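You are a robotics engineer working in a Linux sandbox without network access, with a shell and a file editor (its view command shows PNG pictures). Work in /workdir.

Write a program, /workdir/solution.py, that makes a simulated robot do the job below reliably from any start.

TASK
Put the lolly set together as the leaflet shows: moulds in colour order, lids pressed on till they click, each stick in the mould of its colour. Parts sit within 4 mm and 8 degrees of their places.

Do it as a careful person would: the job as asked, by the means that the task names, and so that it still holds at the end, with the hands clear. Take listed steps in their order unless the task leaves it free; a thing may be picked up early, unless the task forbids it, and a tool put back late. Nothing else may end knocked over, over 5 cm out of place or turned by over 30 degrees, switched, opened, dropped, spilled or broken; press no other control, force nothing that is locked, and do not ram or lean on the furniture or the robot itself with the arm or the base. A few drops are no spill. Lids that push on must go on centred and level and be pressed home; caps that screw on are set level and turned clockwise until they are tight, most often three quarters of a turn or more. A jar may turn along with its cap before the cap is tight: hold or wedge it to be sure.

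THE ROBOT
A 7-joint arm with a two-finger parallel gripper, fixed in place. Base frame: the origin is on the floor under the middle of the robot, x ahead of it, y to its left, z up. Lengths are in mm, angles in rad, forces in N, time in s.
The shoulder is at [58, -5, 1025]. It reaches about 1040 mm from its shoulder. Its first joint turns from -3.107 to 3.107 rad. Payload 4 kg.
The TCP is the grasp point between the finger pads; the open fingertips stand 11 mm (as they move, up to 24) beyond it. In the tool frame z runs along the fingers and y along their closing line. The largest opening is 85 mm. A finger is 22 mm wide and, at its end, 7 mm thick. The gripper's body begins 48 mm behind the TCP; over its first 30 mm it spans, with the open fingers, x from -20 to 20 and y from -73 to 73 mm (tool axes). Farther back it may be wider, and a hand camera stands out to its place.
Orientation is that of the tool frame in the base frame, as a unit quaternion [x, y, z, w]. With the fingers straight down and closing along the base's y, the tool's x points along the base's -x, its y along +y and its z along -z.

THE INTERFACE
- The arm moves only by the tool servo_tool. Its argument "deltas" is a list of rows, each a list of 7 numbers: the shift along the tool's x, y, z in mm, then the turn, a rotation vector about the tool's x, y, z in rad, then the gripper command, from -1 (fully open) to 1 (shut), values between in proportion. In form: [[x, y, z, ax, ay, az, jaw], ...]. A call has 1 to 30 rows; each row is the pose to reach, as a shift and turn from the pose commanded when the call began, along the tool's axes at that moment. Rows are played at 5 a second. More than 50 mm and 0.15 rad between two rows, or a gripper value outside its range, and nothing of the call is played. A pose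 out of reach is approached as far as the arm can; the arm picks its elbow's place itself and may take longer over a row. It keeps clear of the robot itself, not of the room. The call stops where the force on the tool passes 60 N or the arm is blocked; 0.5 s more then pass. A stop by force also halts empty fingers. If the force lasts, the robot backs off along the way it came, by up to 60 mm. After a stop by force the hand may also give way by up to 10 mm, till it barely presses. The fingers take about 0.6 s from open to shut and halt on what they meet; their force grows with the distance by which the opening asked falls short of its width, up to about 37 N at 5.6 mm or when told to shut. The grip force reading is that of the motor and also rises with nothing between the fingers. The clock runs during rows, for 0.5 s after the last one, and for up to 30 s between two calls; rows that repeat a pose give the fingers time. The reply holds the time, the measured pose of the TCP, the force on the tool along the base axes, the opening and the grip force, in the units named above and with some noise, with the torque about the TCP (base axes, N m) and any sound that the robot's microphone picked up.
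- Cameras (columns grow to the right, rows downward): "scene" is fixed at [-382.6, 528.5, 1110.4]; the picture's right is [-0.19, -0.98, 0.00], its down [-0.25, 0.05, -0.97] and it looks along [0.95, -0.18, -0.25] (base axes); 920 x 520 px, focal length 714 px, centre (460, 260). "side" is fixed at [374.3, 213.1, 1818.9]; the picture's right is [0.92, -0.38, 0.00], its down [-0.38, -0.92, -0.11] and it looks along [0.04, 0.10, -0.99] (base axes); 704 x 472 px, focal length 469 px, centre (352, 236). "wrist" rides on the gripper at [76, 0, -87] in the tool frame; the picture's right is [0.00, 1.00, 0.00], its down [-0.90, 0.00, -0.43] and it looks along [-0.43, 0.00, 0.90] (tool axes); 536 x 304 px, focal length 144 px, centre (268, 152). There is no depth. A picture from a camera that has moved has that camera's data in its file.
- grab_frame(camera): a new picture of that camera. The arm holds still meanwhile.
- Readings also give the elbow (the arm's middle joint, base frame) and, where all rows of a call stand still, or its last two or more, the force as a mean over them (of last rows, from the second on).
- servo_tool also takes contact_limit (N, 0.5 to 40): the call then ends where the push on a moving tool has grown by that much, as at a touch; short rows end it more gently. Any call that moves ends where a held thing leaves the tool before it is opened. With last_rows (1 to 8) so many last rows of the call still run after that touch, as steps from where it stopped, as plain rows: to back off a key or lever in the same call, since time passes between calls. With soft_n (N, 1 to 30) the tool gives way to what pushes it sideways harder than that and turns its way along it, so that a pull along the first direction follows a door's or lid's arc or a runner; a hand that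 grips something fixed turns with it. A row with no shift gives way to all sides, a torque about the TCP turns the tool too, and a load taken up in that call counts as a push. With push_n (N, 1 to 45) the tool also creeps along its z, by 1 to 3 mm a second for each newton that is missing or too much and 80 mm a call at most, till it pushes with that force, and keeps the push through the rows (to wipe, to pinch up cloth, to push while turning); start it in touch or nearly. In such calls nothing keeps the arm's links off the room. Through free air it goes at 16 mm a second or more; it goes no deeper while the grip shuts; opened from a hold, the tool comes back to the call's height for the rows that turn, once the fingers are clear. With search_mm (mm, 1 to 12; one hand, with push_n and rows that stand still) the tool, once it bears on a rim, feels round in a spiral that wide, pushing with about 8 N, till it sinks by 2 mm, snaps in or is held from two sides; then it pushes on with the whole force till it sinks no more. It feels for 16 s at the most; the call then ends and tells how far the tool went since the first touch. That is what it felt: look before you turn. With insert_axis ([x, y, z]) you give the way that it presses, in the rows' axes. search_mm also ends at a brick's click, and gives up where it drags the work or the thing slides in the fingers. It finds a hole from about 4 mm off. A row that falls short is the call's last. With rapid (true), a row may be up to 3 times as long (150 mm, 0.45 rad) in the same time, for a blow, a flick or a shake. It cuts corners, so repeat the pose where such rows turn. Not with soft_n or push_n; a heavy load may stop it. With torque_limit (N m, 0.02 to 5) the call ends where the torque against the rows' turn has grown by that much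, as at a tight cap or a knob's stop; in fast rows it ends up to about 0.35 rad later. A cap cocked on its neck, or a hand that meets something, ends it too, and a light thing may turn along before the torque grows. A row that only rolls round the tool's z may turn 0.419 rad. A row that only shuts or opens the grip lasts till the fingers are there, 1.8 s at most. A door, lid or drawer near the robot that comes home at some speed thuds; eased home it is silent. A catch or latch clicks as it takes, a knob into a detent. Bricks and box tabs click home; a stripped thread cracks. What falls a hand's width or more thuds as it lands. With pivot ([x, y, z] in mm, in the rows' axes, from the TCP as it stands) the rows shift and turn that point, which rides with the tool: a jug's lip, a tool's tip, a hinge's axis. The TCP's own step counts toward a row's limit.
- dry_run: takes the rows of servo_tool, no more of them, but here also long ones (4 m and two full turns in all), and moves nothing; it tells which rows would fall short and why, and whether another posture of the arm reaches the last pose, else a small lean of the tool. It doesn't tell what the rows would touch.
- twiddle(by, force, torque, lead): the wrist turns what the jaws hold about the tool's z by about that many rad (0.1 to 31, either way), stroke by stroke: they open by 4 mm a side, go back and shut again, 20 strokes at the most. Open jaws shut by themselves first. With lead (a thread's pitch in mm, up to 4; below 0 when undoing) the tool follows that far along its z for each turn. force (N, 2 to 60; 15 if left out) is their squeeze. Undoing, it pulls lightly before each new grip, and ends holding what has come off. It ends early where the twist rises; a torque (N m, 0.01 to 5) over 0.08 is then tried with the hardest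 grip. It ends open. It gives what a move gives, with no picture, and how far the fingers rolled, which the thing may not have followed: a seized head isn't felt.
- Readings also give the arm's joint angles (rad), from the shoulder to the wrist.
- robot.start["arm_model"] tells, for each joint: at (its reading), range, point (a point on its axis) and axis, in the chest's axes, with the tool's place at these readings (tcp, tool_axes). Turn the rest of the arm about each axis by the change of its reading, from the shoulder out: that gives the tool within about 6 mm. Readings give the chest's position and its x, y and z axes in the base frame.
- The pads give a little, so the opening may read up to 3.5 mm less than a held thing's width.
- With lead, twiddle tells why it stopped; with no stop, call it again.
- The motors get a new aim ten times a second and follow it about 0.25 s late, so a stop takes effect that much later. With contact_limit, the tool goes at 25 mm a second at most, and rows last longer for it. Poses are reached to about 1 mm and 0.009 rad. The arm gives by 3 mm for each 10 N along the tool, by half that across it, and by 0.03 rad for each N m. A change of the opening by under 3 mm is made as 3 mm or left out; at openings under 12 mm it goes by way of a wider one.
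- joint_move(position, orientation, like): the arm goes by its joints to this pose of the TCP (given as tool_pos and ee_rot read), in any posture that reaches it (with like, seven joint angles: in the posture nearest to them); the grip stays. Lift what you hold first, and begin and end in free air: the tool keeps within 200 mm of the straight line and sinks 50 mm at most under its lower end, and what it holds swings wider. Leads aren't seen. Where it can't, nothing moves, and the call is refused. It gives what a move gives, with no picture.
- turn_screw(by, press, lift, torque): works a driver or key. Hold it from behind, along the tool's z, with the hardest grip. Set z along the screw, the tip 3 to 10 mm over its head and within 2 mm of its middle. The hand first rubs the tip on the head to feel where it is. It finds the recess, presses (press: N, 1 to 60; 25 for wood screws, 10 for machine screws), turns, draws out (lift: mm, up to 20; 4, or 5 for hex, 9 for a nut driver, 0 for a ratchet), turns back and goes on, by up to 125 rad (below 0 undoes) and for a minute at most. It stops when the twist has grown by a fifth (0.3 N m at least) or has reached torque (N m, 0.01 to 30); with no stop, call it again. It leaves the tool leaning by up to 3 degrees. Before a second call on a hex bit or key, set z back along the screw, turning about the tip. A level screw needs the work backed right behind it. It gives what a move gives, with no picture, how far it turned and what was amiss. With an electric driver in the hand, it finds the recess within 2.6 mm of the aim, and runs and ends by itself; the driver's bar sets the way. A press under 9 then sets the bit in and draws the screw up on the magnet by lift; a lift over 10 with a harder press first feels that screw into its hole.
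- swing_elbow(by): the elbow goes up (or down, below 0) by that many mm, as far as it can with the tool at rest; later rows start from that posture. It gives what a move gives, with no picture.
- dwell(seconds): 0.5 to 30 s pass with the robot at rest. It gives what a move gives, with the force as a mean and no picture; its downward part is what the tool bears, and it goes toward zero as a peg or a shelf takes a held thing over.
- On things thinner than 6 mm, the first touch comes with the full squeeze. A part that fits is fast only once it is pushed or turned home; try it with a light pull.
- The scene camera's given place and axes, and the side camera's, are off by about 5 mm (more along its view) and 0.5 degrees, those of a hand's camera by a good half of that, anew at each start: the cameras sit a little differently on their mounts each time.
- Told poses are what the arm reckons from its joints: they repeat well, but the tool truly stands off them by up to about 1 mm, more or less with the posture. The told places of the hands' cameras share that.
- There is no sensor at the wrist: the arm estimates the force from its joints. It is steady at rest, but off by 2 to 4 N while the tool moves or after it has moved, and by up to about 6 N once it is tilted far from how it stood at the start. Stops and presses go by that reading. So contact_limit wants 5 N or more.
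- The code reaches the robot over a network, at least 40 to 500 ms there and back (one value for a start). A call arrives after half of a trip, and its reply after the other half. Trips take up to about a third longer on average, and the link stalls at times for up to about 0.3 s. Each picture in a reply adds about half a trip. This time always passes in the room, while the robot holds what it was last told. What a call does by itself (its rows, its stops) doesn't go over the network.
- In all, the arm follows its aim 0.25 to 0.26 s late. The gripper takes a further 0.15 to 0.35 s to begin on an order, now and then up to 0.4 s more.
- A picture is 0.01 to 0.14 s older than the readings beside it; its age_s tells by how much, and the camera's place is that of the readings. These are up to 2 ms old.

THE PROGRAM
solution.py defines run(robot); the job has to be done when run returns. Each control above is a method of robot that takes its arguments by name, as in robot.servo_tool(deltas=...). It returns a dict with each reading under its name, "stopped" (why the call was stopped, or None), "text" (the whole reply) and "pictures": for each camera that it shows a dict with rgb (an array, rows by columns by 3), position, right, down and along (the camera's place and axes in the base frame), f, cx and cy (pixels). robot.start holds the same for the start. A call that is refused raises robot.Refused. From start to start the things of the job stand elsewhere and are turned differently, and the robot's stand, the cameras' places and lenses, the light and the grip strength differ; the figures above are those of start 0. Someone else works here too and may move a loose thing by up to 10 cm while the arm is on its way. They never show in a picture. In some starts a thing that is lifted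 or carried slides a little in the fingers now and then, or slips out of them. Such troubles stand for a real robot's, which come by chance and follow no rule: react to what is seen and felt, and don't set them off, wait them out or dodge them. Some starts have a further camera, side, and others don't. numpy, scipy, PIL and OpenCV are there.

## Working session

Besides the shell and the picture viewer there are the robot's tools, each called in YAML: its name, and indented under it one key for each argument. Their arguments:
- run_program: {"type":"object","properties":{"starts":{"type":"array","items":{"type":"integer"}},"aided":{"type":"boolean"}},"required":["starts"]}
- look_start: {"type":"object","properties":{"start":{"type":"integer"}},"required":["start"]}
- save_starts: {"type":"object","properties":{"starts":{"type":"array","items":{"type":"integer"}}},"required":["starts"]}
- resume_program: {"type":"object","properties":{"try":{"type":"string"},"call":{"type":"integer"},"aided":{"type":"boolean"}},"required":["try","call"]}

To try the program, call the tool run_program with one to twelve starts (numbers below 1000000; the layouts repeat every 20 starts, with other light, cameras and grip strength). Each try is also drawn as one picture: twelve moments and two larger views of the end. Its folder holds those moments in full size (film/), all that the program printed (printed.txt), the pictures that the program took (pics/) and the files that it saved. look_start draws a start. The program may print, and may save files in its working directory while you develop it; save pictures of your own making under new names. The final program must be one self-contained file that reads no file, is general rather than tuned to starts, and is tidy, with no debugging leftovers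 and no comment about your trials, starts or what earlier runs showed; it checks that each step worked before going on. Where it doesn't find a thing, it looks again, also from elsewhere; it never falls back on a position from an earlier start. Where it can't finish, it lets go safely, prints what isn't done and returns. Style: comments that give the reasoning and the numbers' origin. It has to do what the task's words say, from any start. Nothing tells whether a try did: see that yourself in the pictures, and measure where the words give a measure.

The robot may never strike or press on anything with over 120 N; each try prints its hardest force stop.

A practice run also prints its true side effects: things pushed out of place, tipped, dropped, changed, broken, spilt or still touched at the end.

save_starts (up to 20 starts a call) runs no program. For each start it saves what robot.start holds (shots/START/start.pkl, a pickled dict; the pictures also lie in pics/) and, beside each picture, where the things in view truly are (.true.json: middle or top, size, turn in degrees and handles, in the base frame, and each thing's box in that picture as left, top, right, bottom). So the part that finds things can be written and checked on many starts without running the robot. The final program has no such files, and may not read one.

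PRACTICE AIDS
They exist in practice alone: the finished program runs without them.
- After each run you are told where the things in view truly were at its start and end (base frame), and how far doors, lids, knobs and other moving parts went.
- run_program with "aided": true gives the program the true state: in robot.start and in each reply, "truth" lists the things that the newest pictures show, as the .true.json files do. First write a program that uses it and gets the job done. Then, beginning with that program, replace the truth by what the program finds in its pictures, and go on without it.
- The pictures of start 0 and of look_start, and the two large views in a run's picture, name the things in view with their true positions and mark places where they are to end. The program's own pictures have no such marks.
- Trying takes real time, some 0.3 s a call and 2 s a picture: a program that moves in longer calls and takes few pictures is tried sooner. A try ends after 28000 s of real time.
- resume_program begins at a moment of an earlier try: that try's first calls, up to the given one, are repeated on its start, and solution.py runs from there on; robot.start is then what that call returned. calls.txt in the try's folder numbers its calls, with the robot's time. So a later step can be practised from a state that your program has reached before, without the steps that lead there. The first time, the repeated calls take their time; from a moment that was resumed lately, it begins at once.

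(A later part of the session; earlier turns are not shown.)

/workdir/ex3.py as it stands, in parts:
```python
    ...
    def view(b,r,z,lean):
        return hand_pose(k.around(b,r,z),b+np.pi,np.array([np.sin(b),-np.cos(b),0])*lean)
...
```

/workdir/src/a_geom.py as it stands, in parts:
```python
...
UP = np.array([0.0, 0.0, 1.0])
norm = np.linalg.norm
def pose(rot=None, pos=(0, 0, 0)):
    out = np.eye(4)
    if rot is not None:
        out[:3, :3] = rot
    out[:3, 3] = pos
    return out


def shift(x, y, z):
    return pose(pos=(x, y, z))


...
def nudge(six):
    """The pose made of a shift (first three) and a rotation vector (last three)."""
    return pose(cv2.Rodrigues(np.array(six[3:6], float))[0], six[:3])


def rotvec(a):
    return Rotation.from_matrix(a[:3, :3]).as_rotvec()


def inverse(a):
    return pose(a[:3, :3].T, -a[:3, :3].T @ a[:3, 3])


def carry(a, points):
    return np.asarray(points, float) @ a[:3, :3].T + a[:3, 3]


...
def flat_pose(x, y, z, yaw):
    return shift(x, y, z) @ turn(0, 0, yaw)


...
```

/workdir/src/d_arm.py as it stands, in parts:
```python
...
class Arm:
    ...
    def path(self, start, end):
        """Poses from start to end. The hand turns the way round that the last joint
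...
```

View /workdir/v/a.jpg

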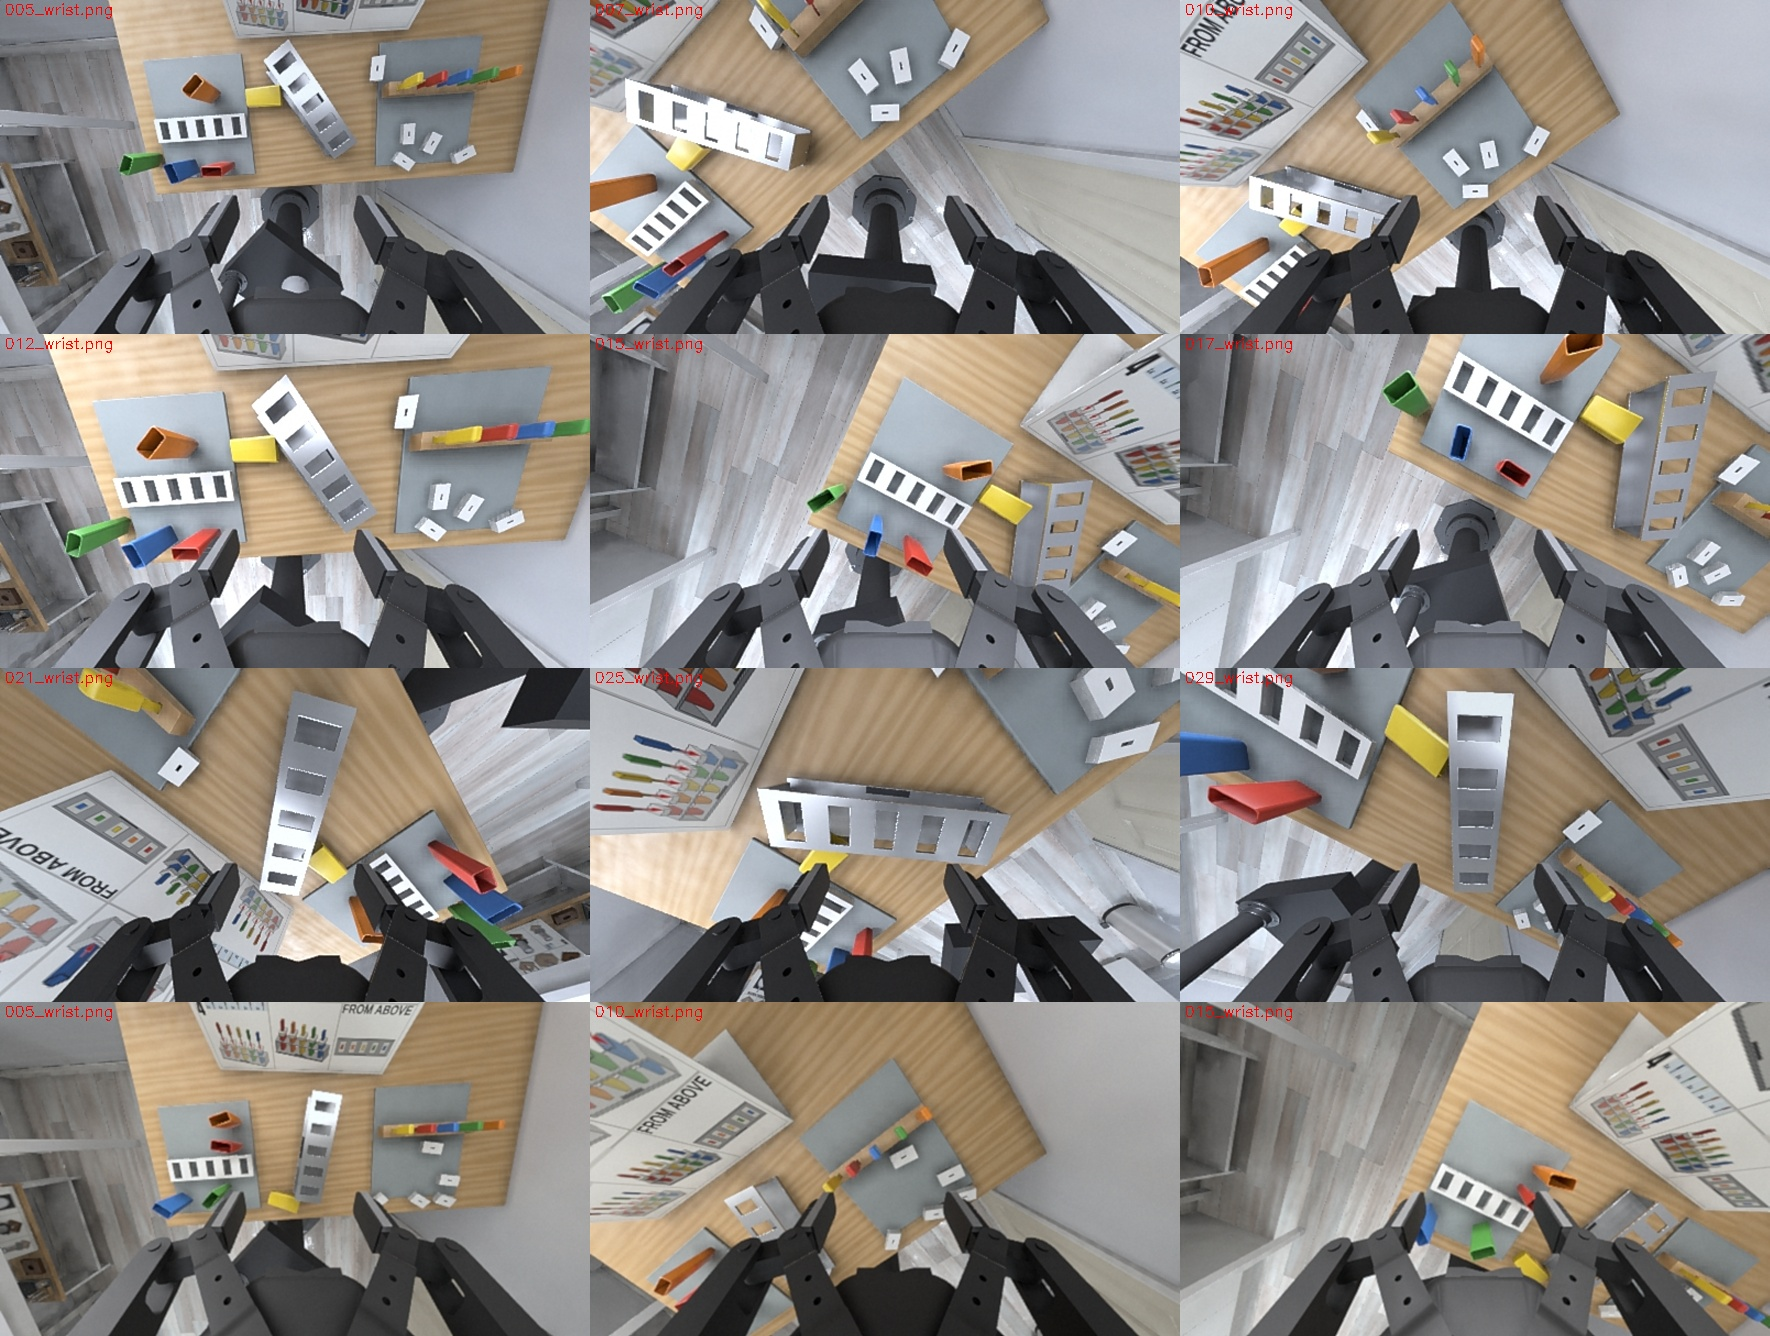

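```bash
cd /workdir; cat > src/b_shapes.py <<'E'


# ----------------------------------------------------------------------------
# Shapes. Sizes are measured from close pictures of the set and of the hand.
# A part's origin is its middle, x is its thin way, y its wide way, z up.
# ----------------------------------------------------------------------------

def box(x, y, z):
    """Corners of the box with these three (low, high) ranges."""
    return np.array([(a, b, c) for a in x for b in y for c in z], float)


def both(half):
    return (-half, half)


def ring(half_x, half_y, radius, z):
    """A level rectangle with rounded corners."""
    points = []
    for k, (sx, sy) in enumerate(((1, 1), (-1, 1), (-1, -1), (1, -1))):
        for angle in np.pi / 2 * (k + np.array([0, 0.5, 1] if radius else [0])):
            points.append((sx * (half_x - radius) + radius * np.cos(angle),
                           sy * (half_y - radius) + radius * np.sin(angle), z))
    return np.array(points)


class Solid:
    """A convex body: its corners, face planes, and edges with both faces' normals."""

    def __init__(self, *corners):
        self.corners = np.vstack(corners)
        hull = ConvexHull(self.corners)
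        self.planes = np.unique(hull.equations.round(4), axis=0)
        self.middle = self.corners.mean(0)
        self.radius = norm(self.corners - self.middle, axis=1).max()
        self.triangles = self.corners[hull.simplices]
        self.edges = []
        for face, neighbours in enumerate(hull.neighbors):
            for opposite, other in enumerate(neighbours):
                one, two = hull.equations[face, :3], hull.equations[other, :3]
                if other > face and one @ two < 0.999:
                    self.edges.append((*np.delete(self.triangles[face], opposite, 0), one, two))

    def distance(self, points):
        """Signed distance; a little short beyond edges, which errs on the safe side."""
        return (points @ self.planes[:, :3].T + self.planes[:, 3]).max(-1)

    def hides(self, eye, points):
        """Whether the sight line from the eye to each point runs through the body."""
        gap = self.planes[:, :3] @ eye + self.planes[:, 3] + 0.15  # its own edges stay in sight
        rate = (points - eye) @ self.planes[:, :3].T
        meet = -gap / np.where(abs(rate) < 1e-9, 1e-9, rate)
        enter = np.where(rate < 0, meet, 0).max(1)
        return enter < np.minimum(np.where(rate >= 0, meet, 1).min(1), 1)

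    def skin(self, spacing):
        """Points spread over the surface, corners and edges first."""
        points = [self.corners]
        for a, b, _, _ in self.edges:
            points.append(np.linspace(a, b, int(norm(b - a) / spacing) + 2))
        for a, b, c in self.triangles:
            n = int(max(norm(b - a), norm(c - a)) / spacing) + 2
            points.append([a + (b - a) * i / n + (c - a) * j / n for i in range(n) for j in range(n - i)])
        points = np.vstack(points)
        keep = np.unique(np.round(points / spacing), axis=0, return_index=True)[1]
        return np.vstack([self.corners, points[keep]])


class Shape:
    """Convex bodies, and points along their edges for matching with pictures.
    Marks are closed outlines (points, normal) on a face whose inside looks dark."""

    def __init__(self, solids, marks=(), spacing=3.0, creases=True):
        self.solids = solids
        self.corners = np.vstack([s.corners for s in solids])
        self.radius = norm(self.corners, axis=1).max()
        lines = [(a, b, one, two, s.middle, creases and one @ two < 0.3, False)
                 for s in solids for a, b, one, two in s.edges]
        for outline, normal in marks:
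            lines += [(a, b, normal, normal, outline.mean(0), True, True)
                      for a, b in zip(outline, np.roll(outline, 1, 0))]
        rows = []
        for a, b, *rest in lines:
            count = int(round(norm(b - a) / spacing))
            rows += [(a + (b - a) * (k + 0.5) / count, (b - a) / norm(b - a), *rest) for k in range(count)]
        (self.points, self.along, self.face1, self.face2, self.inside,
         self.crease, self.mark) = (np.array(column) for column in zip(*rows))

    def distance(self, points):
        return np.min([s.distance(points) for s in self.solids], axis=0)


def mould_shape(top=(12.0, 24.0), foot=(9.0, 20.0), radius=3.0, wall=1.6):
    body = Solid(ring(*top, radius, 45), ring(*foot, radius, -45))
    return Shape([body], [(ring(top[0] - wall, top[1] - wall, radius - wall, 45), UP)], creases=False)


def lid_shape(half=(14.5, 26.5), slot=(1.6, 5.6), height=7.0):
    return Shape([Solid(box(both(half[0]), both(half[1]), both(height)))],
                 [(ring(*slot, 0, height), UP)], spacing=2.5)


def stick_shape(grip=(6.0, 10.0), radius=2.5, neck=10.0, blade=(1.2, 5.0), end=52.5):
    handle = Solid(*[ring(grip[0] - r, grip[1] - r, radius - r * 0.6, z) for r, z in
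                     ((1.5, end), (0, end - radius), (0, neck + radius), (1.5, neck))])
    return Shape([handle, Solid(box(both(blade[0]), both(blade[1]), (-end, neck)))],
                 spacing=2.5, creases=False)


def rack_shape(length=135.0, top=34.0, sheet=2.0, base=40.0, floor=3.0, pitch=52.0, hole=(11.7, 23.7), height=33.0):
    plates = [box(both(length), both(top), (height - sheet, height)), box(both(length), both(base), (-height, floor - height))]
    plates += [box((s * length, s * (length - sheet)), both(top), (floor - height, height - sheet)) for s in (-1, 1)]
    holes = [(ring(*hole, 0, height) + [pitch * k, 0, 0], UP) for k in range(-2, 3)]
    return Shape([Solid(p) for p in plates], holes, spacing=6.0)


def fingertip(width):
    """How far the fingertips stand beyond the TCP: they swing on 57 mm links."""
    return 23.9 - 0.94 * (57.15 - np.sqrt(57.15 ** 2 - (width / 2 - 5) ** 2))


def hand_solids(width):
    """The hand in the tool frame. The first two bodies are the pads."""
    half, tip = width / 2, fingertip(width)
    side = [
        np.vstack([box(both(11), (half, half + 7.5), (tip - 38, tip - 3)),
                   box(both(8), (half, half + 7.5), (tip - 3, tip))]),
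        box(both(8), (half + 7, half + 14.5), (tip - 45, tip - 6)),
        np.vstack([box(both(15), (half + 1, half + 15), (tip - 39, tip - 50)),
                   box(both(15), (half + 20, half + 35), (tip - 47, tip - 55)),
                   box(both(19.5), (8, 58 + 0.42 * half), (-72, -100)),
                   box(both(19.5), (half - 2, half + 10), (tip - 52, tip - 60))])]
    bodies = [corners * [1, s, 1] for corners in side for s in (1, -1)]
    bodies += [np.vstack([box(both(19), both(23), (-48, -50)), box(both(22), both(45), (-82, -100))]),
               np.vstack([ring(30, 45, 25, -92), ring(45, 45, 44, -115), ring(47, 47, 46, -340)]),
               box((20, 104), both(19), (-132, -80)),      # the hand camera on its bracket
               box((20, 88), both(48), (-195, -155))]      # the arm's own camera housing
    return [Solid(corners) for corners in bodies]
E
cat > dev.py <<'E'
import pickle,glob,sys,os,time
def load(*mods):
    src=''.join(open(f'/workdir/src/{m}.py').read() for m in mods) if mods else ''.join(open(f).read() for f in sorted(glob.glob('/workdir/src/*.py')))
    open('/tmp/_sol.py','w').write(src); sys.path.insert(0,'/tmp'); sys.modules.pop('_sol',None); sys.dont_write_bytecode=True
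    import _sol; return _sol
def things(shots):
    th={}
    for s in shots:
        for t in s['truth'] or []: th[(t['name'],tuple(t['centre']))]=t
    return list(th.values())
import numpy as np
np.set_printoptions(precision=2,suppress=True,linewidth=200)
E
cat > t_col.py <<'E'
from dev import *; S=load('a_geom','b_shapes'); import cv2
for f in sorted(glob.glob('runs/00[56]*/shots.pkl')):
    sh=pickle.load(open(f,'rb')); th=things(sh); acc={}
    px=np.vstack([s['pic']['rgb'][:170].reshape(-1,3) for s in sh[:6]]).astype(float)
    g=np.ones(3)
    for lim in (0.25,0.15,0.1,0.07):
        q=px*g; m=((q.max(1)-q.min(1))<lim*q.max(1))&(q.max(1)>90)&(px.max(1)<245); mean=px[m].mean(0); g=mean.mean()/mean
    for s in sh[:6]:
        p=s['pic'];C=np.array([p['right'],p['down'],p['along']])
        rgb=p['rgb'].astype('f')*g.astype('f'); hsv=cv2.cvtColor(rgb/255,cv2.COLOR_RGB2HSV)
        w=(hsv[...,0]>15)&(hsv[...,0]<50)&(hsv[...,1]>0.25)&(hsv[...,1]<0.62); acc.setdefault('wood',[]).extend(hsv[w][::50])
        for t in th:
            if 'rack' in t['name'] or 'stick' in t['name']: continue
            q=C@(np.array(t['centre'])+([0,0,7] if 'lid' in t['name'] else 0)-p['position']);u,v=q[:2]/q[2]*p['f']+[p['cx'],p['cy']]
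            if 3<u<530 and 3<v<170: acc.setdefault(t['name'].split()[0],[]).extend(hsv[int(v)-2:int(v)+3,int(u)-2:int(u)+3].reshape(-1,3))
    o=''
    for k in ('red','orange','yellow','green','blue','wood','drip'):
        a=np.array(acc[k]); a[:,0]=(a[:,0]+30)%360-30
        q=np.percentile(a,[20,50,80],axis=0); o+=f' {k[0]} h{q[0,0]:.0f}/{q[2,0]:.0f} s{q[0,1]*100:.0f}/{q[2,1]*100:.0f} v{q[1,2]*100:.0f}|'
    print(f[9:16],g,o)
E
python3 t_col.py
```

```text
start0/ [1.   1.   1.01]  r h5/7 s65/73 v59| o h26/27 s66/73 v65| y h47/49 s69/77 v65| g h107/216 s49/77 v38| b h214/216 s56/61 v52| w h32/34 s34/40 v70| d h2/194 s0/1 v83|
start1/ [1.   1.   1.01]  r h3/6 s62/85 v52| o h28/31 s72/78 v76| y h52/60 s42/69 v100| g h106/109 s44/50 v66| b h215/216 s55/65 v67| w h33/34 s31/39 v78| d h187/223 s1/2 v88|
start13 [1.   1.02 0.98]  r h4/7 s72/81 v54| o h27/28 s71/82 v68| y h47/49 s73/76 v70| g h104/110 s46/48 v46| b h214/222 s55/77 v51| w h33/34 s34/40 v67| d h71/209 s1/3 v81|Traceback (most recent call last):
  File "/workdir/t_col.py", line 18, in <module>
    a=np.array(acc[k]); a[:,0]=(a[:,0]+30)%360-30
               ~~~^^^
KeyError: 'yellow'
```

```bash
cd /workdir; cat > src/c_vision.py <<'E'


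# ----------------------------------------------------------------------------
# Pictures of the hand camera, and matching shapes to them
# ----------------------------------------------------------------------------

# Left to right in the leaflet, with the rack's dark badge at the front.
COLOURS = ("red", "orange", "yellow", "green", "blue")
# Hue range (degrees) and least saturation. Wood has hue 33 and saturation 0.3 to 0.5.
HUES = {"red": (-20, 15, 0.42), "orange": (15, 38, 0.58), "yellow": (41, 68, 0.36),
        "green": (80, 150, 0.28), "blue": (200, 235, 0.36)}
GREY, WOOD, HAND = 5, 6, 7


def white_balance(rgb):
    """Gains that make the many near-grey things of the room grey."""
    pixels, gain = rgb[::2, ::2].reshape(-1, 3).astype(float), np.ones(3)
    pixels = pixels[(pixels.max(1) > 80) & (pixels.max(1) < 245)]
    for limit in (0.25, 0.15, 0.1, 0.07):
        now = pixels * gain
        mean = pixels[np.ptp(now, axis=1) < limit * now.max(1)].mean(0)
        gain = mean.mean() / mean
    return gain


class View:
    """One picture, each pixel labelled, with the poses of camera and tool."""

    def __init__(self, picture, tool, width, gain, mount=np.eye(4)):
        self.tool, self.width = tool, width
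        self.told = pose(np.array([picture[k] for k in ("right", "down", "along")]).T, picture["position"])
        self.focal, self.centre = picture["f"], np.array([picture["cx"], picture["cy"]]) - 0.5
        rgb = (picture["rgb"] * gain).astype(np.float32)
        self.size = np.array(rgb.shape[1::-1])
        self.whiteness = rgb.min(2)
        smooth = cv2.GaussianBlur(rgb, (0, 0), 0.6)
        # Brightness, red against green, yellow against blue.
        self.tones = smooth @ np.array([[0.58, 0.71, 0.41], [0.58, -0.71, 0.41], [0.58, 0, -0.82]], np.float32)
        hue, saturation, value = cv2.split(cv2.cvtColor(smooth / 255, cv2.COLOR_RGB2HSV))
        hue = (hue + 30) % 360 - 30
        self.label = np.full(hue.shape, GREY, np.uint8)
        self.label[(hue > 15) & (hue < 50) & (saturation > 0.17)] = WOOD
        for index, colour in enumerate(COLOURS):
            low, high, least = HUES[colour]
            self.label[(hue >= low) & (hue < high) & (saturation > least) & (value * saturation > 0.06)] = index
        self.hand = hand_solids(width)[:7]  # the rest of it is behind the camera
        self.set_mount(mount)

    def set_mount(self, mount):
        """`mount` is how the camera really sits, against where it is said to be."""
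        self.eye = self.told @ mount
        self.back = inverse(self.eye)
        covered = np.zeros(self.label.shape, np.uint8)
        for solid in self.hand:
            outline = self.pixels(carry(self.tool, solid.corners))
            cv2.fillConvexPoly(covered, cv2.convexHull(np.round(outline).astype(np.int32)), 1)
        self.open_label = np.where(cv2.dilate(covered, np.ones((5, 5))) > 0, HAND, self.label).astype(np.uint8)

    def project(self, local):
        return local[..., :2] / np.maximum(local[..., 2:], 5.0) * self.focal + self.centre

    def pixels(self, points):
        return self.project(carry(self.back, points))

    def labels(self, points):
        """The label at each point's pixel; HAND where the hand or the frame hides it."""
        uv = np.clip(np.round(self.pixels(points)), -1, self.size).astype(np.int32) + 1
        return np.pad(self.open_label, 1, constant_values=HAND)[uv[..., 1], uv[..., 0]]

    def on_plane(self, uv, height):
        """Where the pixels' sight lines meet a level plane."""
        rays = np.c_[(np.asarray(uv) - self.centre) / self.focal, np.ones(len(uv))] @ self.eye[:3, :3].T
        return self.eye[:3, 3] + rays * ((height - self.eye[2, 3]) / np.minimum(rays[:, 2:], -1e-3))


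def sample(image, uv, how=cv2.INTER_LINEAR):
    return cv2.remap(image, uv.astype(np.float32), None, how, borderMode=cv2.BORDER_REPLICATE)


def hidden(eye, points, bodies):
    """Which points are behind any of the (pose, solids) bodies."""
    result = np.zeros(len(points), bool)
    if not len(points):
        return result
    middle = points.mean(0)
    spread, ray = norm(points - middle, axis=1).max(), middle - eye
    for place, solids in bodies:
        back = inverse(place)
        for solid in solids:
            centre = carry(place, solid.middle) - eye
            nearest = ray * np.clip(centre @ ray / (ray @ ray), 0, 1)
            if norm(centre - nearest) < solid.radius + spread:
                result |= solid.hides(carry(back, eye), carry(back, points))
    return result


def find_edges(shape, label, view, place, others, reach):
    """For each edge point in sight, the likeliest edge across it within `reach` pixels.
    Returns the points, their image normals, the edges' pixels, strengths and weights."""
    eye = view.eye[:3, 3]
    sight = carry(inverse(place), eye) - shape.points
    sight /= norm(sight, axis=1)[:, None]
    one, two = (sight * shape.face1).sum(1), (sight * shape.face2).sum(1)
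    outline = one * two < 0
    index = np.flatnonzero(outline | (shape.crease & (np.minimum(one, two) > 0.15)))
    local = view.back @ place
    uv = view.project(carry(local, shape.points[index]))
    keep = ((uv > 3) & (uv < view.size - 4)).all(1) & (carry(local, shape.points[index])[:, 2] > 25)
    keep &= ~hidden(eye, carry(place, shape.points[index]),
                    [(place, shape.solids), (view.tool, view.hand), *others])
    index, uv = index[keep], uv[keep]
    if len(index) < 3:
        return None
    along = view.project(carry(local, shape.points[index] + shape.along[index])) - uv
    scale = np.maximum(norm(along, axis=1), 1e-6)
    along /= scale[:, None]
    normal = along[:, ::-1] * [1, -1]
    normal *= np.where(((uv - view.project(carry(local, shape.inside[index]))) * normal).sum(1) < 0, -1, 1)[:, None]

    steps = np.arange(-np.ceil(reach) - 2, np.ceil(reach) + 2.1, 0.5)
    line = uv[:, None] + normal[:, None] * steps[:, None]
    profile = sum(sample(view.tones, line + along[:, None] * side) for side in (-1, 0, 1)) / 3
    slope = profile[:, 2:] - profile[:, :-2]
    coloured, mark = label < GREY, shape.mark[index, None]
    # Shadows and highlights hug a coloured thing's outline, so go mostly by colour there.
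    strength = norm(slope * [0.4 if coloured else 1, 1.5, 1.5], axis=2)
    strength = np.where(mark, np.maximum(slope[..., 0], 0), strength)
    own = (sample(view.label, line, cv2.INTER_NEAREST) == label).astype(float)
    inner = (own[:, :-6] + own[:, 1:-5]) / 2
    outer = (own[:, 6:] + own[:, 5:-1]) / 2
    gate = 0.2 + 0.8 * inner * (np.where(mark, 1, 1 - outer) if coloured else 1)
    left, middle, right = strength[:, 1:-3], strength[:, 2:-2], strength[:, 3:-1]
    steps = steps[3:-3]
    merit = np.where((middle >= left) & (middle > right), np.sqrt(middle) * gate, 0) * np.exp(-(steps / reach) ** 2)
    best = np.arange(len(index)), merit.argmax(1)
    bend = np.minimum(left[best] - 2 * middle[best] + right[best], -1e-6)
    offset = steps[best[1]] + 0.25 * np.clip((left[best] - right[best]) / bend, -1, 1)
    # Grain gives slopes up to about 4 grey levels a pixel; 14 is a plain edge.
    firm = np.clip((middle[best] - 4) / 10, 0, 1) * gate[best] * (merit[best] > 0)
    return shape.points[index], normal, uv + normal * offset[:, None], firm, np.minimum(scale, 1.0)


class Fit:
    """Moves a shape until its edges lie on those of the pictures.

    `place(x, view)` gives the shape's pose for the numbers x, which start at 0 and
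    are expected within `spread`. `support` is the share of edges that were met.
    """

    def __init__(self, shape, label, views, place, spread, others=(), reaches=(4, 3, 2, 1.5, 1.2)):
        spread = np.array(spread, float)
        self.x, self.support, self.seen, self.sigma = np.zeros(len(spread)), 0.0, 0.0, spread
        for reach in reaches:
            found = [(v, find_edges(shape, label, v, place(self.x, v), others, reach)) for v in views]
            found = [(v, edges) for v, edges in found if edges]
            if not found:
                return
            firm, weight = (np.concatenate([edges[k] for _, edges in found]) for k in (3, 4))

            def misses(x):
                return np.concatenate([
                    ((v.project(carry(v.back @ place(x, v), points)) - target) * normal).sum(1)
                    for v, (points, normal, target, _, _) in found])

            miss = misses(self.x)
            slopes = np.array([(misses(self.x + step) - miss) * 100 for step in np.diag(spread / 100)]).T
            move = np.zeros(len(spread))
            for width in (reach, reach / 2, reach / 3):
                # Neighbouring points err together, so each counts as good to 0.7 pixel only.
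                trust = firm * weight / (1 + ((miss + slopes @ move) / width) ** 2) ** 2 / 0.7 ** 2
                normal_matrix = slopes.T @ (slopes * trust[:, None]) + np.eye(len(spread))
                move = -np.linalg.solve(normal_matrix, slopes.T @ (trust * miss) + self.x / spread)
            self.x = self.x + move * spread
            self.miss = miss + slopes @ move
            self.seen = weight.sum()
            self.support = (firm * weight * np.exp(-(self.miss / 0.8) ** 2)).sum() / self.seen
            self.sigma = np.sqrt(np.diag(np.linalg.inv(normal_matrix))) * spread


def fit_pose(shape, label, views, start, spread, others=(), reaches=(4, 3, 2, 1.5, 1.2)):
    """Fit a thing at rest. `spread` is (sideways, height, tilt, yaw), in the base's axes."""
    def place(x, _=None):
        return shift(*start[:3, 3]) @ nudge(x) @ pose(start[:3, :3])

    side, height, tilt, yaw = spread
    fit = Fit(shape, label, views, place, (side, side, height, tilt, tilt, yaw), others, reaches)
    fit.pose = place(fit.x)
    return fit
E
cat >> dev.py <<'E'
import cv2
def views_of(S,shots,mode='cam'):
    g=np.mean([S.white_balance(s['pic']['rgb']) for s in shots[:3]],0)
    vs=[S.View(s['pic'],s['at'],s['w'],g) for s in shots]
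    for v,s in zip(vs,shots): v.raw=s['pic']['rgb']; v.tag=s.get('tag')
    return vs
def tpose(S,t): return S.flat_pose(*t['centre'],np.radians(t['yaw']))
def overlay(S,v,items,k=4,pad=14,size=None):
    im=cv2.resize(v.raw[:,:,::-1],None,fx=k,fy=k,interpolation=cv2.INTER_CUBIC); pts=[]
    for shape,label,T,*o in items:
        e=S.find_edges(shape,label,v,T,o[0] if o else (),1.2)
        pts.append(v.pixels(S.carry(T,shape.corners)))
        if not e: continue
        uv=v.pixels(S.carry(T,e[0]))
        for a,b,f in zip(uv,e[2],e[3]):
            cv2.circle(im,tuple(int(x) for x in (a+.5)*k),1,(255,0,255) if f>0.3 and np.linalg.norm(a-b)<0.7 else (255,255,0),-1)
    pts=np.vstack(pts)
    if size:
        c=((pts.min(0)+pts.max(0))/2*k); return cv2.getRectSubPix(im,size,(float(np.clip(c[0],0,im.shape[1])),float(np.clip(c[1],0,im.shape[0]))))
    return im
def grid(ims,c,f='v/a.jpg'):
    ims=list(ims)
    while len(ims)%c: ims.append(ims[0]*0)
    cv2.imwrite('/workdir/'+f,np.vstack([np.hstack(ims[i:i+c]) for i in range(0,len(ims),c)]))
E
cat > t_cal.py <<'E'
from dev import *; S=load('a_geom','b_shapes','c_vision')
E0=S.pose(np.array([[0,-.9028,-.4301],[1,0,0],[0,-.4301,.9028]]),[76.3,0,-86.7])
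from scipy.optimize import least_squares
def calib(vs,T0,shape):
    M=np.eye(4)
    for it,re in enumerate(((7,5,4,3),(2,1.5,1.2))):
        def place(x,v): 
            return v.eye@S.inverse(S.nudge(x[4:]))@v.back@T0@S.flat_pose(*x[:4])
        f=S.Fit(shape,S.GREY,vs,place,[4,4,3,.03,3,3,4,.006,.006,.006],reaches=re)
        M=M@S.nudge(f.x[4:]); T0=T0@S.flat_pose(*f.x[:4])
        for v in vs: v.set_mount(M)
    return M,T0,f
if __name__=='__main__':
  for fn in sorted(glob.glob('runs/00[56]*/shots.pkl')):
    sh=pickle.load(open(fn,'rb')); th=things(sh); rk=[t for t in th if 'rack' in t['name']][0]
    for mode in ('cam','tool'):
        vs=views_of(S,sh)
        if mode=='tool':
            for v,s in zip(vs,sh): v.told=s.get('after',s['at'])@E0; v.set_mount(np.eye(4))
        t=time.time(); M,T,f=calib(vs,tpose(S,rk),S.rack_shape())
        print(fn[9:16],mode,M[:3,3],S.rotvec(M)*1000,T[:3,3]-rk['centre'],'sup %.3f'%f.support,f.sigma[4:7],'%.1fs'%(time.time()-t))
        if mode=='cam' and 'start13' in fn:
            grid([overlay(S,v,[(S.rack_shape(),S.GREY,T)],3,size=(800,620)) for v in vs[-4:]],2)
            pal=np.array([[0,0,255],[0,128,255],[0,255,255],[0,200,0],[255,0,0],[160,160,160],[70,100,120],[0,0,0]],np.uint8)
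            grid([pal[v.open_label] for v in vs[:9]],3,'v/b.png')
E
python3 t_cal.py
```

```text
start0/ cam [-2.7  -0.22  5.91] [ 0.8   1.76 -0.38] [-0.37  1.87 -1.92] sup 0.623 [0.12 0.46 0.74] 0.3s
start0/ tool [-2.73 -0.04  6.03] [1.02 1.48 1.39] [-0.12  1.32 -1.85] sup 0.616 [0.12 0.47 0.75] 0.2s
start1/ cam [-3.15  1.89 -4.89] [ 4.45 -1.12  5.08] [ 0.13 -1.67  1.74] sup 0.680 [0.16 0.61 0.91] 0.2s
start1/ tool [-3.08  2.24 -5.54] [ 3.95 -0.68  2.42] [-0.13 -1.34  2.47] sup 0.667 [0.18 0.62 0.93] 0.3s
start13 cam [-1.68  0.18  1.78] [ 3.74  1.93 -8.05] [0.2  0.24 0.37] sup 0.653 [0.11 0.46 0.71] 0.3s
start13 tool [-1.63  0.68  1.25] [ 5.36  1.74 -7.14] [0.41 0.33 0.77] sup 0.655 [0.11 0.45 0.7 ] 0.3s
start17 cam [-3.64  4.32 -6.18] [ 9.11 -1.82 -0.64] [ 0.48 -0.77  2.48] sup 0.696 [0.15 0.62 0.89] 0.2s
start17 tool [-3.39  3.94 -5.77] [ 8.15 -2.    0.33] [ 0.29 -0.28  1.62] sup 0.696 [0.15 0.61 0.89] 0.2s
start19 cam [0.6  1.65 1.64] [ 0.7   5.86 -2.53] [-1.17  0.05 -2.34] sup 0.670 [0.11 0.49 0.75] 0.3s
start19 tool [1.04 2.47 0.81] [ 2.26  3.86 -2.28] [-1.74  0.41 -1.41] sup 0.673 [0.12 0.51 0.76] 0.4s
start3/ cam [-0.25  3.08 -2.46] [ 2.52 -0.15 -1.45] [0.32 0.12 0.86] sup 0.714 [0.13 0.57 0.84] 0.3s
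start3/ tool [-0.45  2.76 -2.28] [ 1.59  0.86 -0.72] [ 0.64 -0.28  0.72] sup 0.710 [0.14 0.58 0.84] 0.2s
start4/ cam [-1.94 -1.59 -0.69] [-2.36 -0.02 -3.86] [-0.42  0.99  0.34] sup 0.636 [0.13 0.51 0.78] 0.3s
start4/ tool [-2.13 -2.09  0.21] [-3.02  0.12 -2.63] [-0.48  1.01 -0.64] sup 0.640 [0.12 0.5  0.78] 0.2s
start6/ cam [-1.41 -0.39  3.5 ] [ 0.13 -2.7  -0.93] [0.29 1.9  1.12] sup 0.673 [0.11 0.45 0.7 ] 0.2s
start6/ tool [-1.21 -0.08  2.82] [ 0.4  -3.83 -2.42] [0.17 1.98 1.9 ] sup 0.672 [0.11 0.45 0.7 ] 0.2s
```

View /workdir/v/a.jpg

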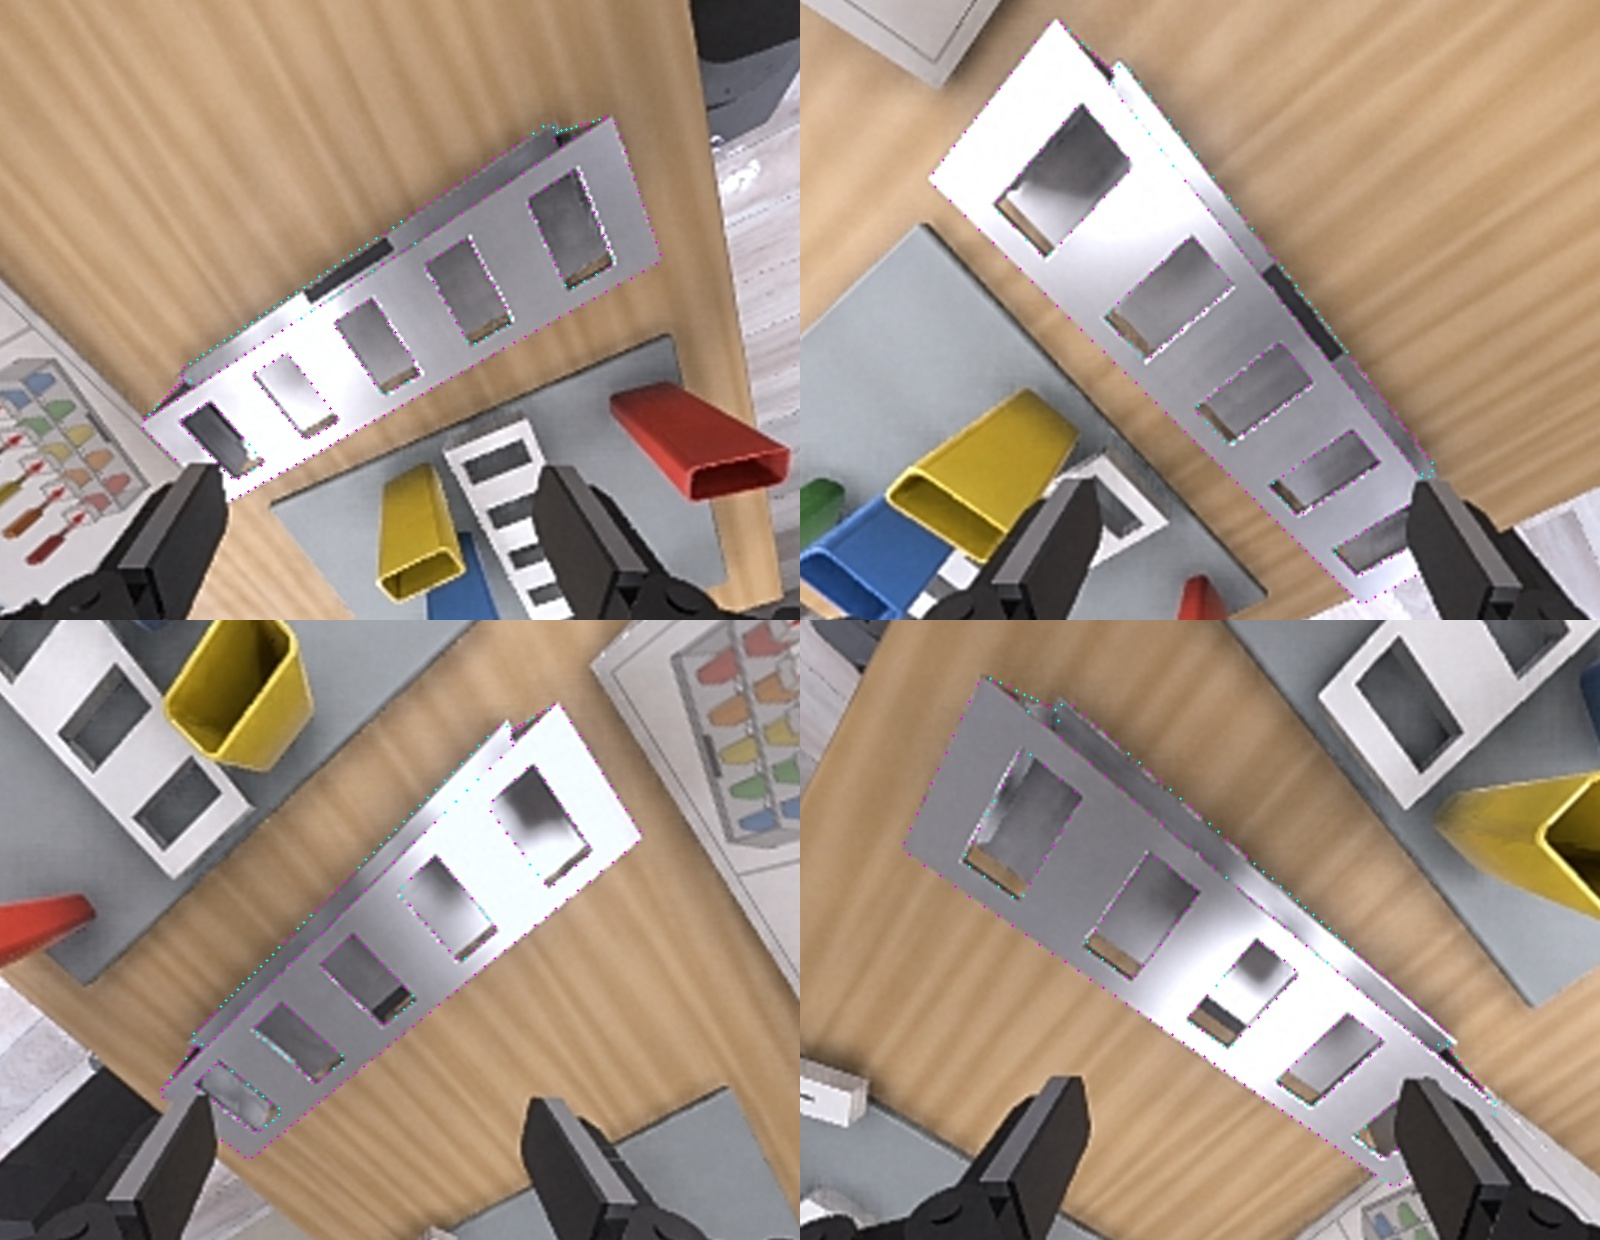

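View /workdir/v/b.png

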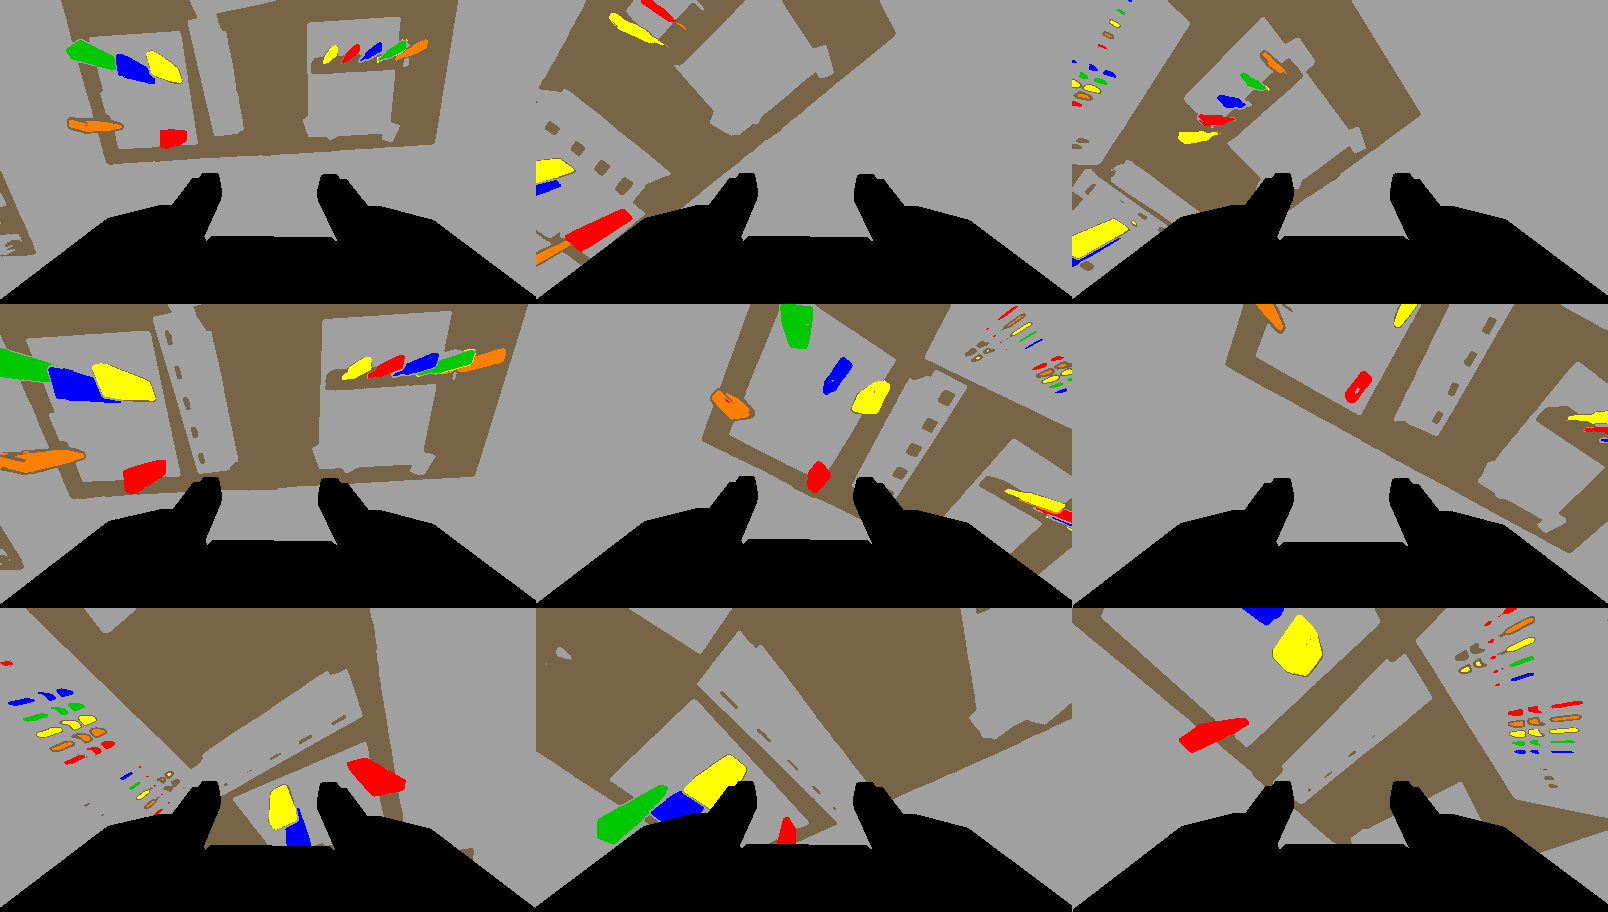

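```bash
cd /workdir; cat > t_dim.py <<'E'
from dev import *; S=load('a_geom','b_shapes','c_vision')
import importlib,t_cal; S=t_cal.S
def fit_dims(make,p0,cases,label_of=None,iters=3,step=0.05,free=(1,1,.004,.004),reach=1.5):
    """cases: list of [views,label,pose,others]; alternates pose fits and a joint step on dims (poses marginalised)."""
    p=np.array(p0,float); n=len(p)
    for it in range(iters):
        sh=make(p); alt=[make(p+np.eye(n)[i]*1e-3) for i in range(n)]
        from scipy.spatial import cKDTree
        dP=[(a.points[cKDTree(a.points).query(sh.points+0)[1]]-sh.points)/1e-3 for a in alt]
        dP=[np.where(np.abs(d).max(1,keepdims=True)>4,0,d) for d in dP]
        tree=cKDTree(sh.points)
        H=np.eye(n)*0.5; g=np.zeros(n); sup=[]
        for c in cases:
            vs,lab,T,others=c; f=S.fit_pose(sh,lab,vs,T,free,others,(2,1.5,1.2)); T2=f.pose; sup.append(f.support)
            if it==0: c[2]=T2
            Js=[];rs=[];ws=[]
            for v in vs:
                e=S.find_edges(sh,lab,v,T2,others,reach)
                if not e: continue
                P,N,tg,firm,w=e; idx=tree.query(P)[1]
                pr=lambda T,P:((v.pixels(S.carry(T,P))-tg)*N).sum(1)
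                r=pr(T2,P); J=[(pr(T2,P+d[idx]*.01)-r)/.01 for d in dP]
                sp=np.array([free[0],free[0],free[1],free[2],free[2],free[3]])
                J+=[(pr(S.shift(*T2[:3,3])@S.nudge(x*.01)@S.pose(T2[:3,:3]),P)-r)/.01 for x in np.diag(sp)]
                Js.append(np.array(J).T);rs.append(r);ws.append(firm*w/(1+(r/.7)**2)**2/.49)
            if not Js: continue
            J=np.vstack(Js);r=np.concatenate(rs);w=np.concatenate(ws)
            A=J.T@(J*w[:,None]);b=J.T@(w*r);A[n:,n:]+=np.eye(6); b[n:]+=f.x/sp
            K=A[:n,n:]@np.linalg.inv(A[n:,n:]);H+=A[:n,:n]-K@A[n:,:n];g+=b[:n]-K@b[n:]
        p=p-np.linalg.solve(H,g)*1.3
        print(p,'sup %.3f'%np.mean(sup))
    print('sigma',np.sqrt(np.diag(np.linalg.inv(H))))
    return p
if __name__=='__main__':
    cases=[];mc=[];lc=[];sc=[]
    for fn in sorted(glob.glob('runs/00[56]*/shots.pkl')):
        sh=pickle.load(open(fn,'rb')); th=things(sh); rk=[t for t in th if 'rack' in t['name']][0]
        vs=views_of(S,sh); M,T,f=t_cal.calib(vs,tpose(S,rk),S.rack_shape(base=37))
        cases+=[[[v],S.GREY,T,()] for v in vs[-4:]]
    fit_dims(lambda p:S.rack_shape(135,p[0],p[1],p[2],p[3],p[4],p[5:7],p[7]),[34,2,37,3,52,11.7,23.7,33],cases,iters=7,free=(2,2,.005,.005),reach=2)
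E
python3 t_dim.py
```

```text
[34.03  1.32 37.63  2.64 52.   11.65 23.75 32.53] sup 0.759
[34.05  1.12 38.05  3.14 52.   11.64 23.76 32.56] sup 0.778
[34.05  1.14 38.51  3.9  51.99 11.63 23.76 32.66] sup 0.786
[34.05  1.22 38.99  4.33 51.99 11.63 23.76 32.56] sup 0.794
[34.04  1.3  39.26  5.08 51.99 11.63 23.76 32.56] sup 0.806
[34.04  1.42 39.33  5.97 51.99 11.63 23.76 32.59] sup 0.809
[34.03  1.51 39.36  6.72 51.99 11.63 23.77 32.6 ] sup 0.810
sigma [0.03 0.24 0.08 0.7  0.03 0.03 0.04 0.29]
```

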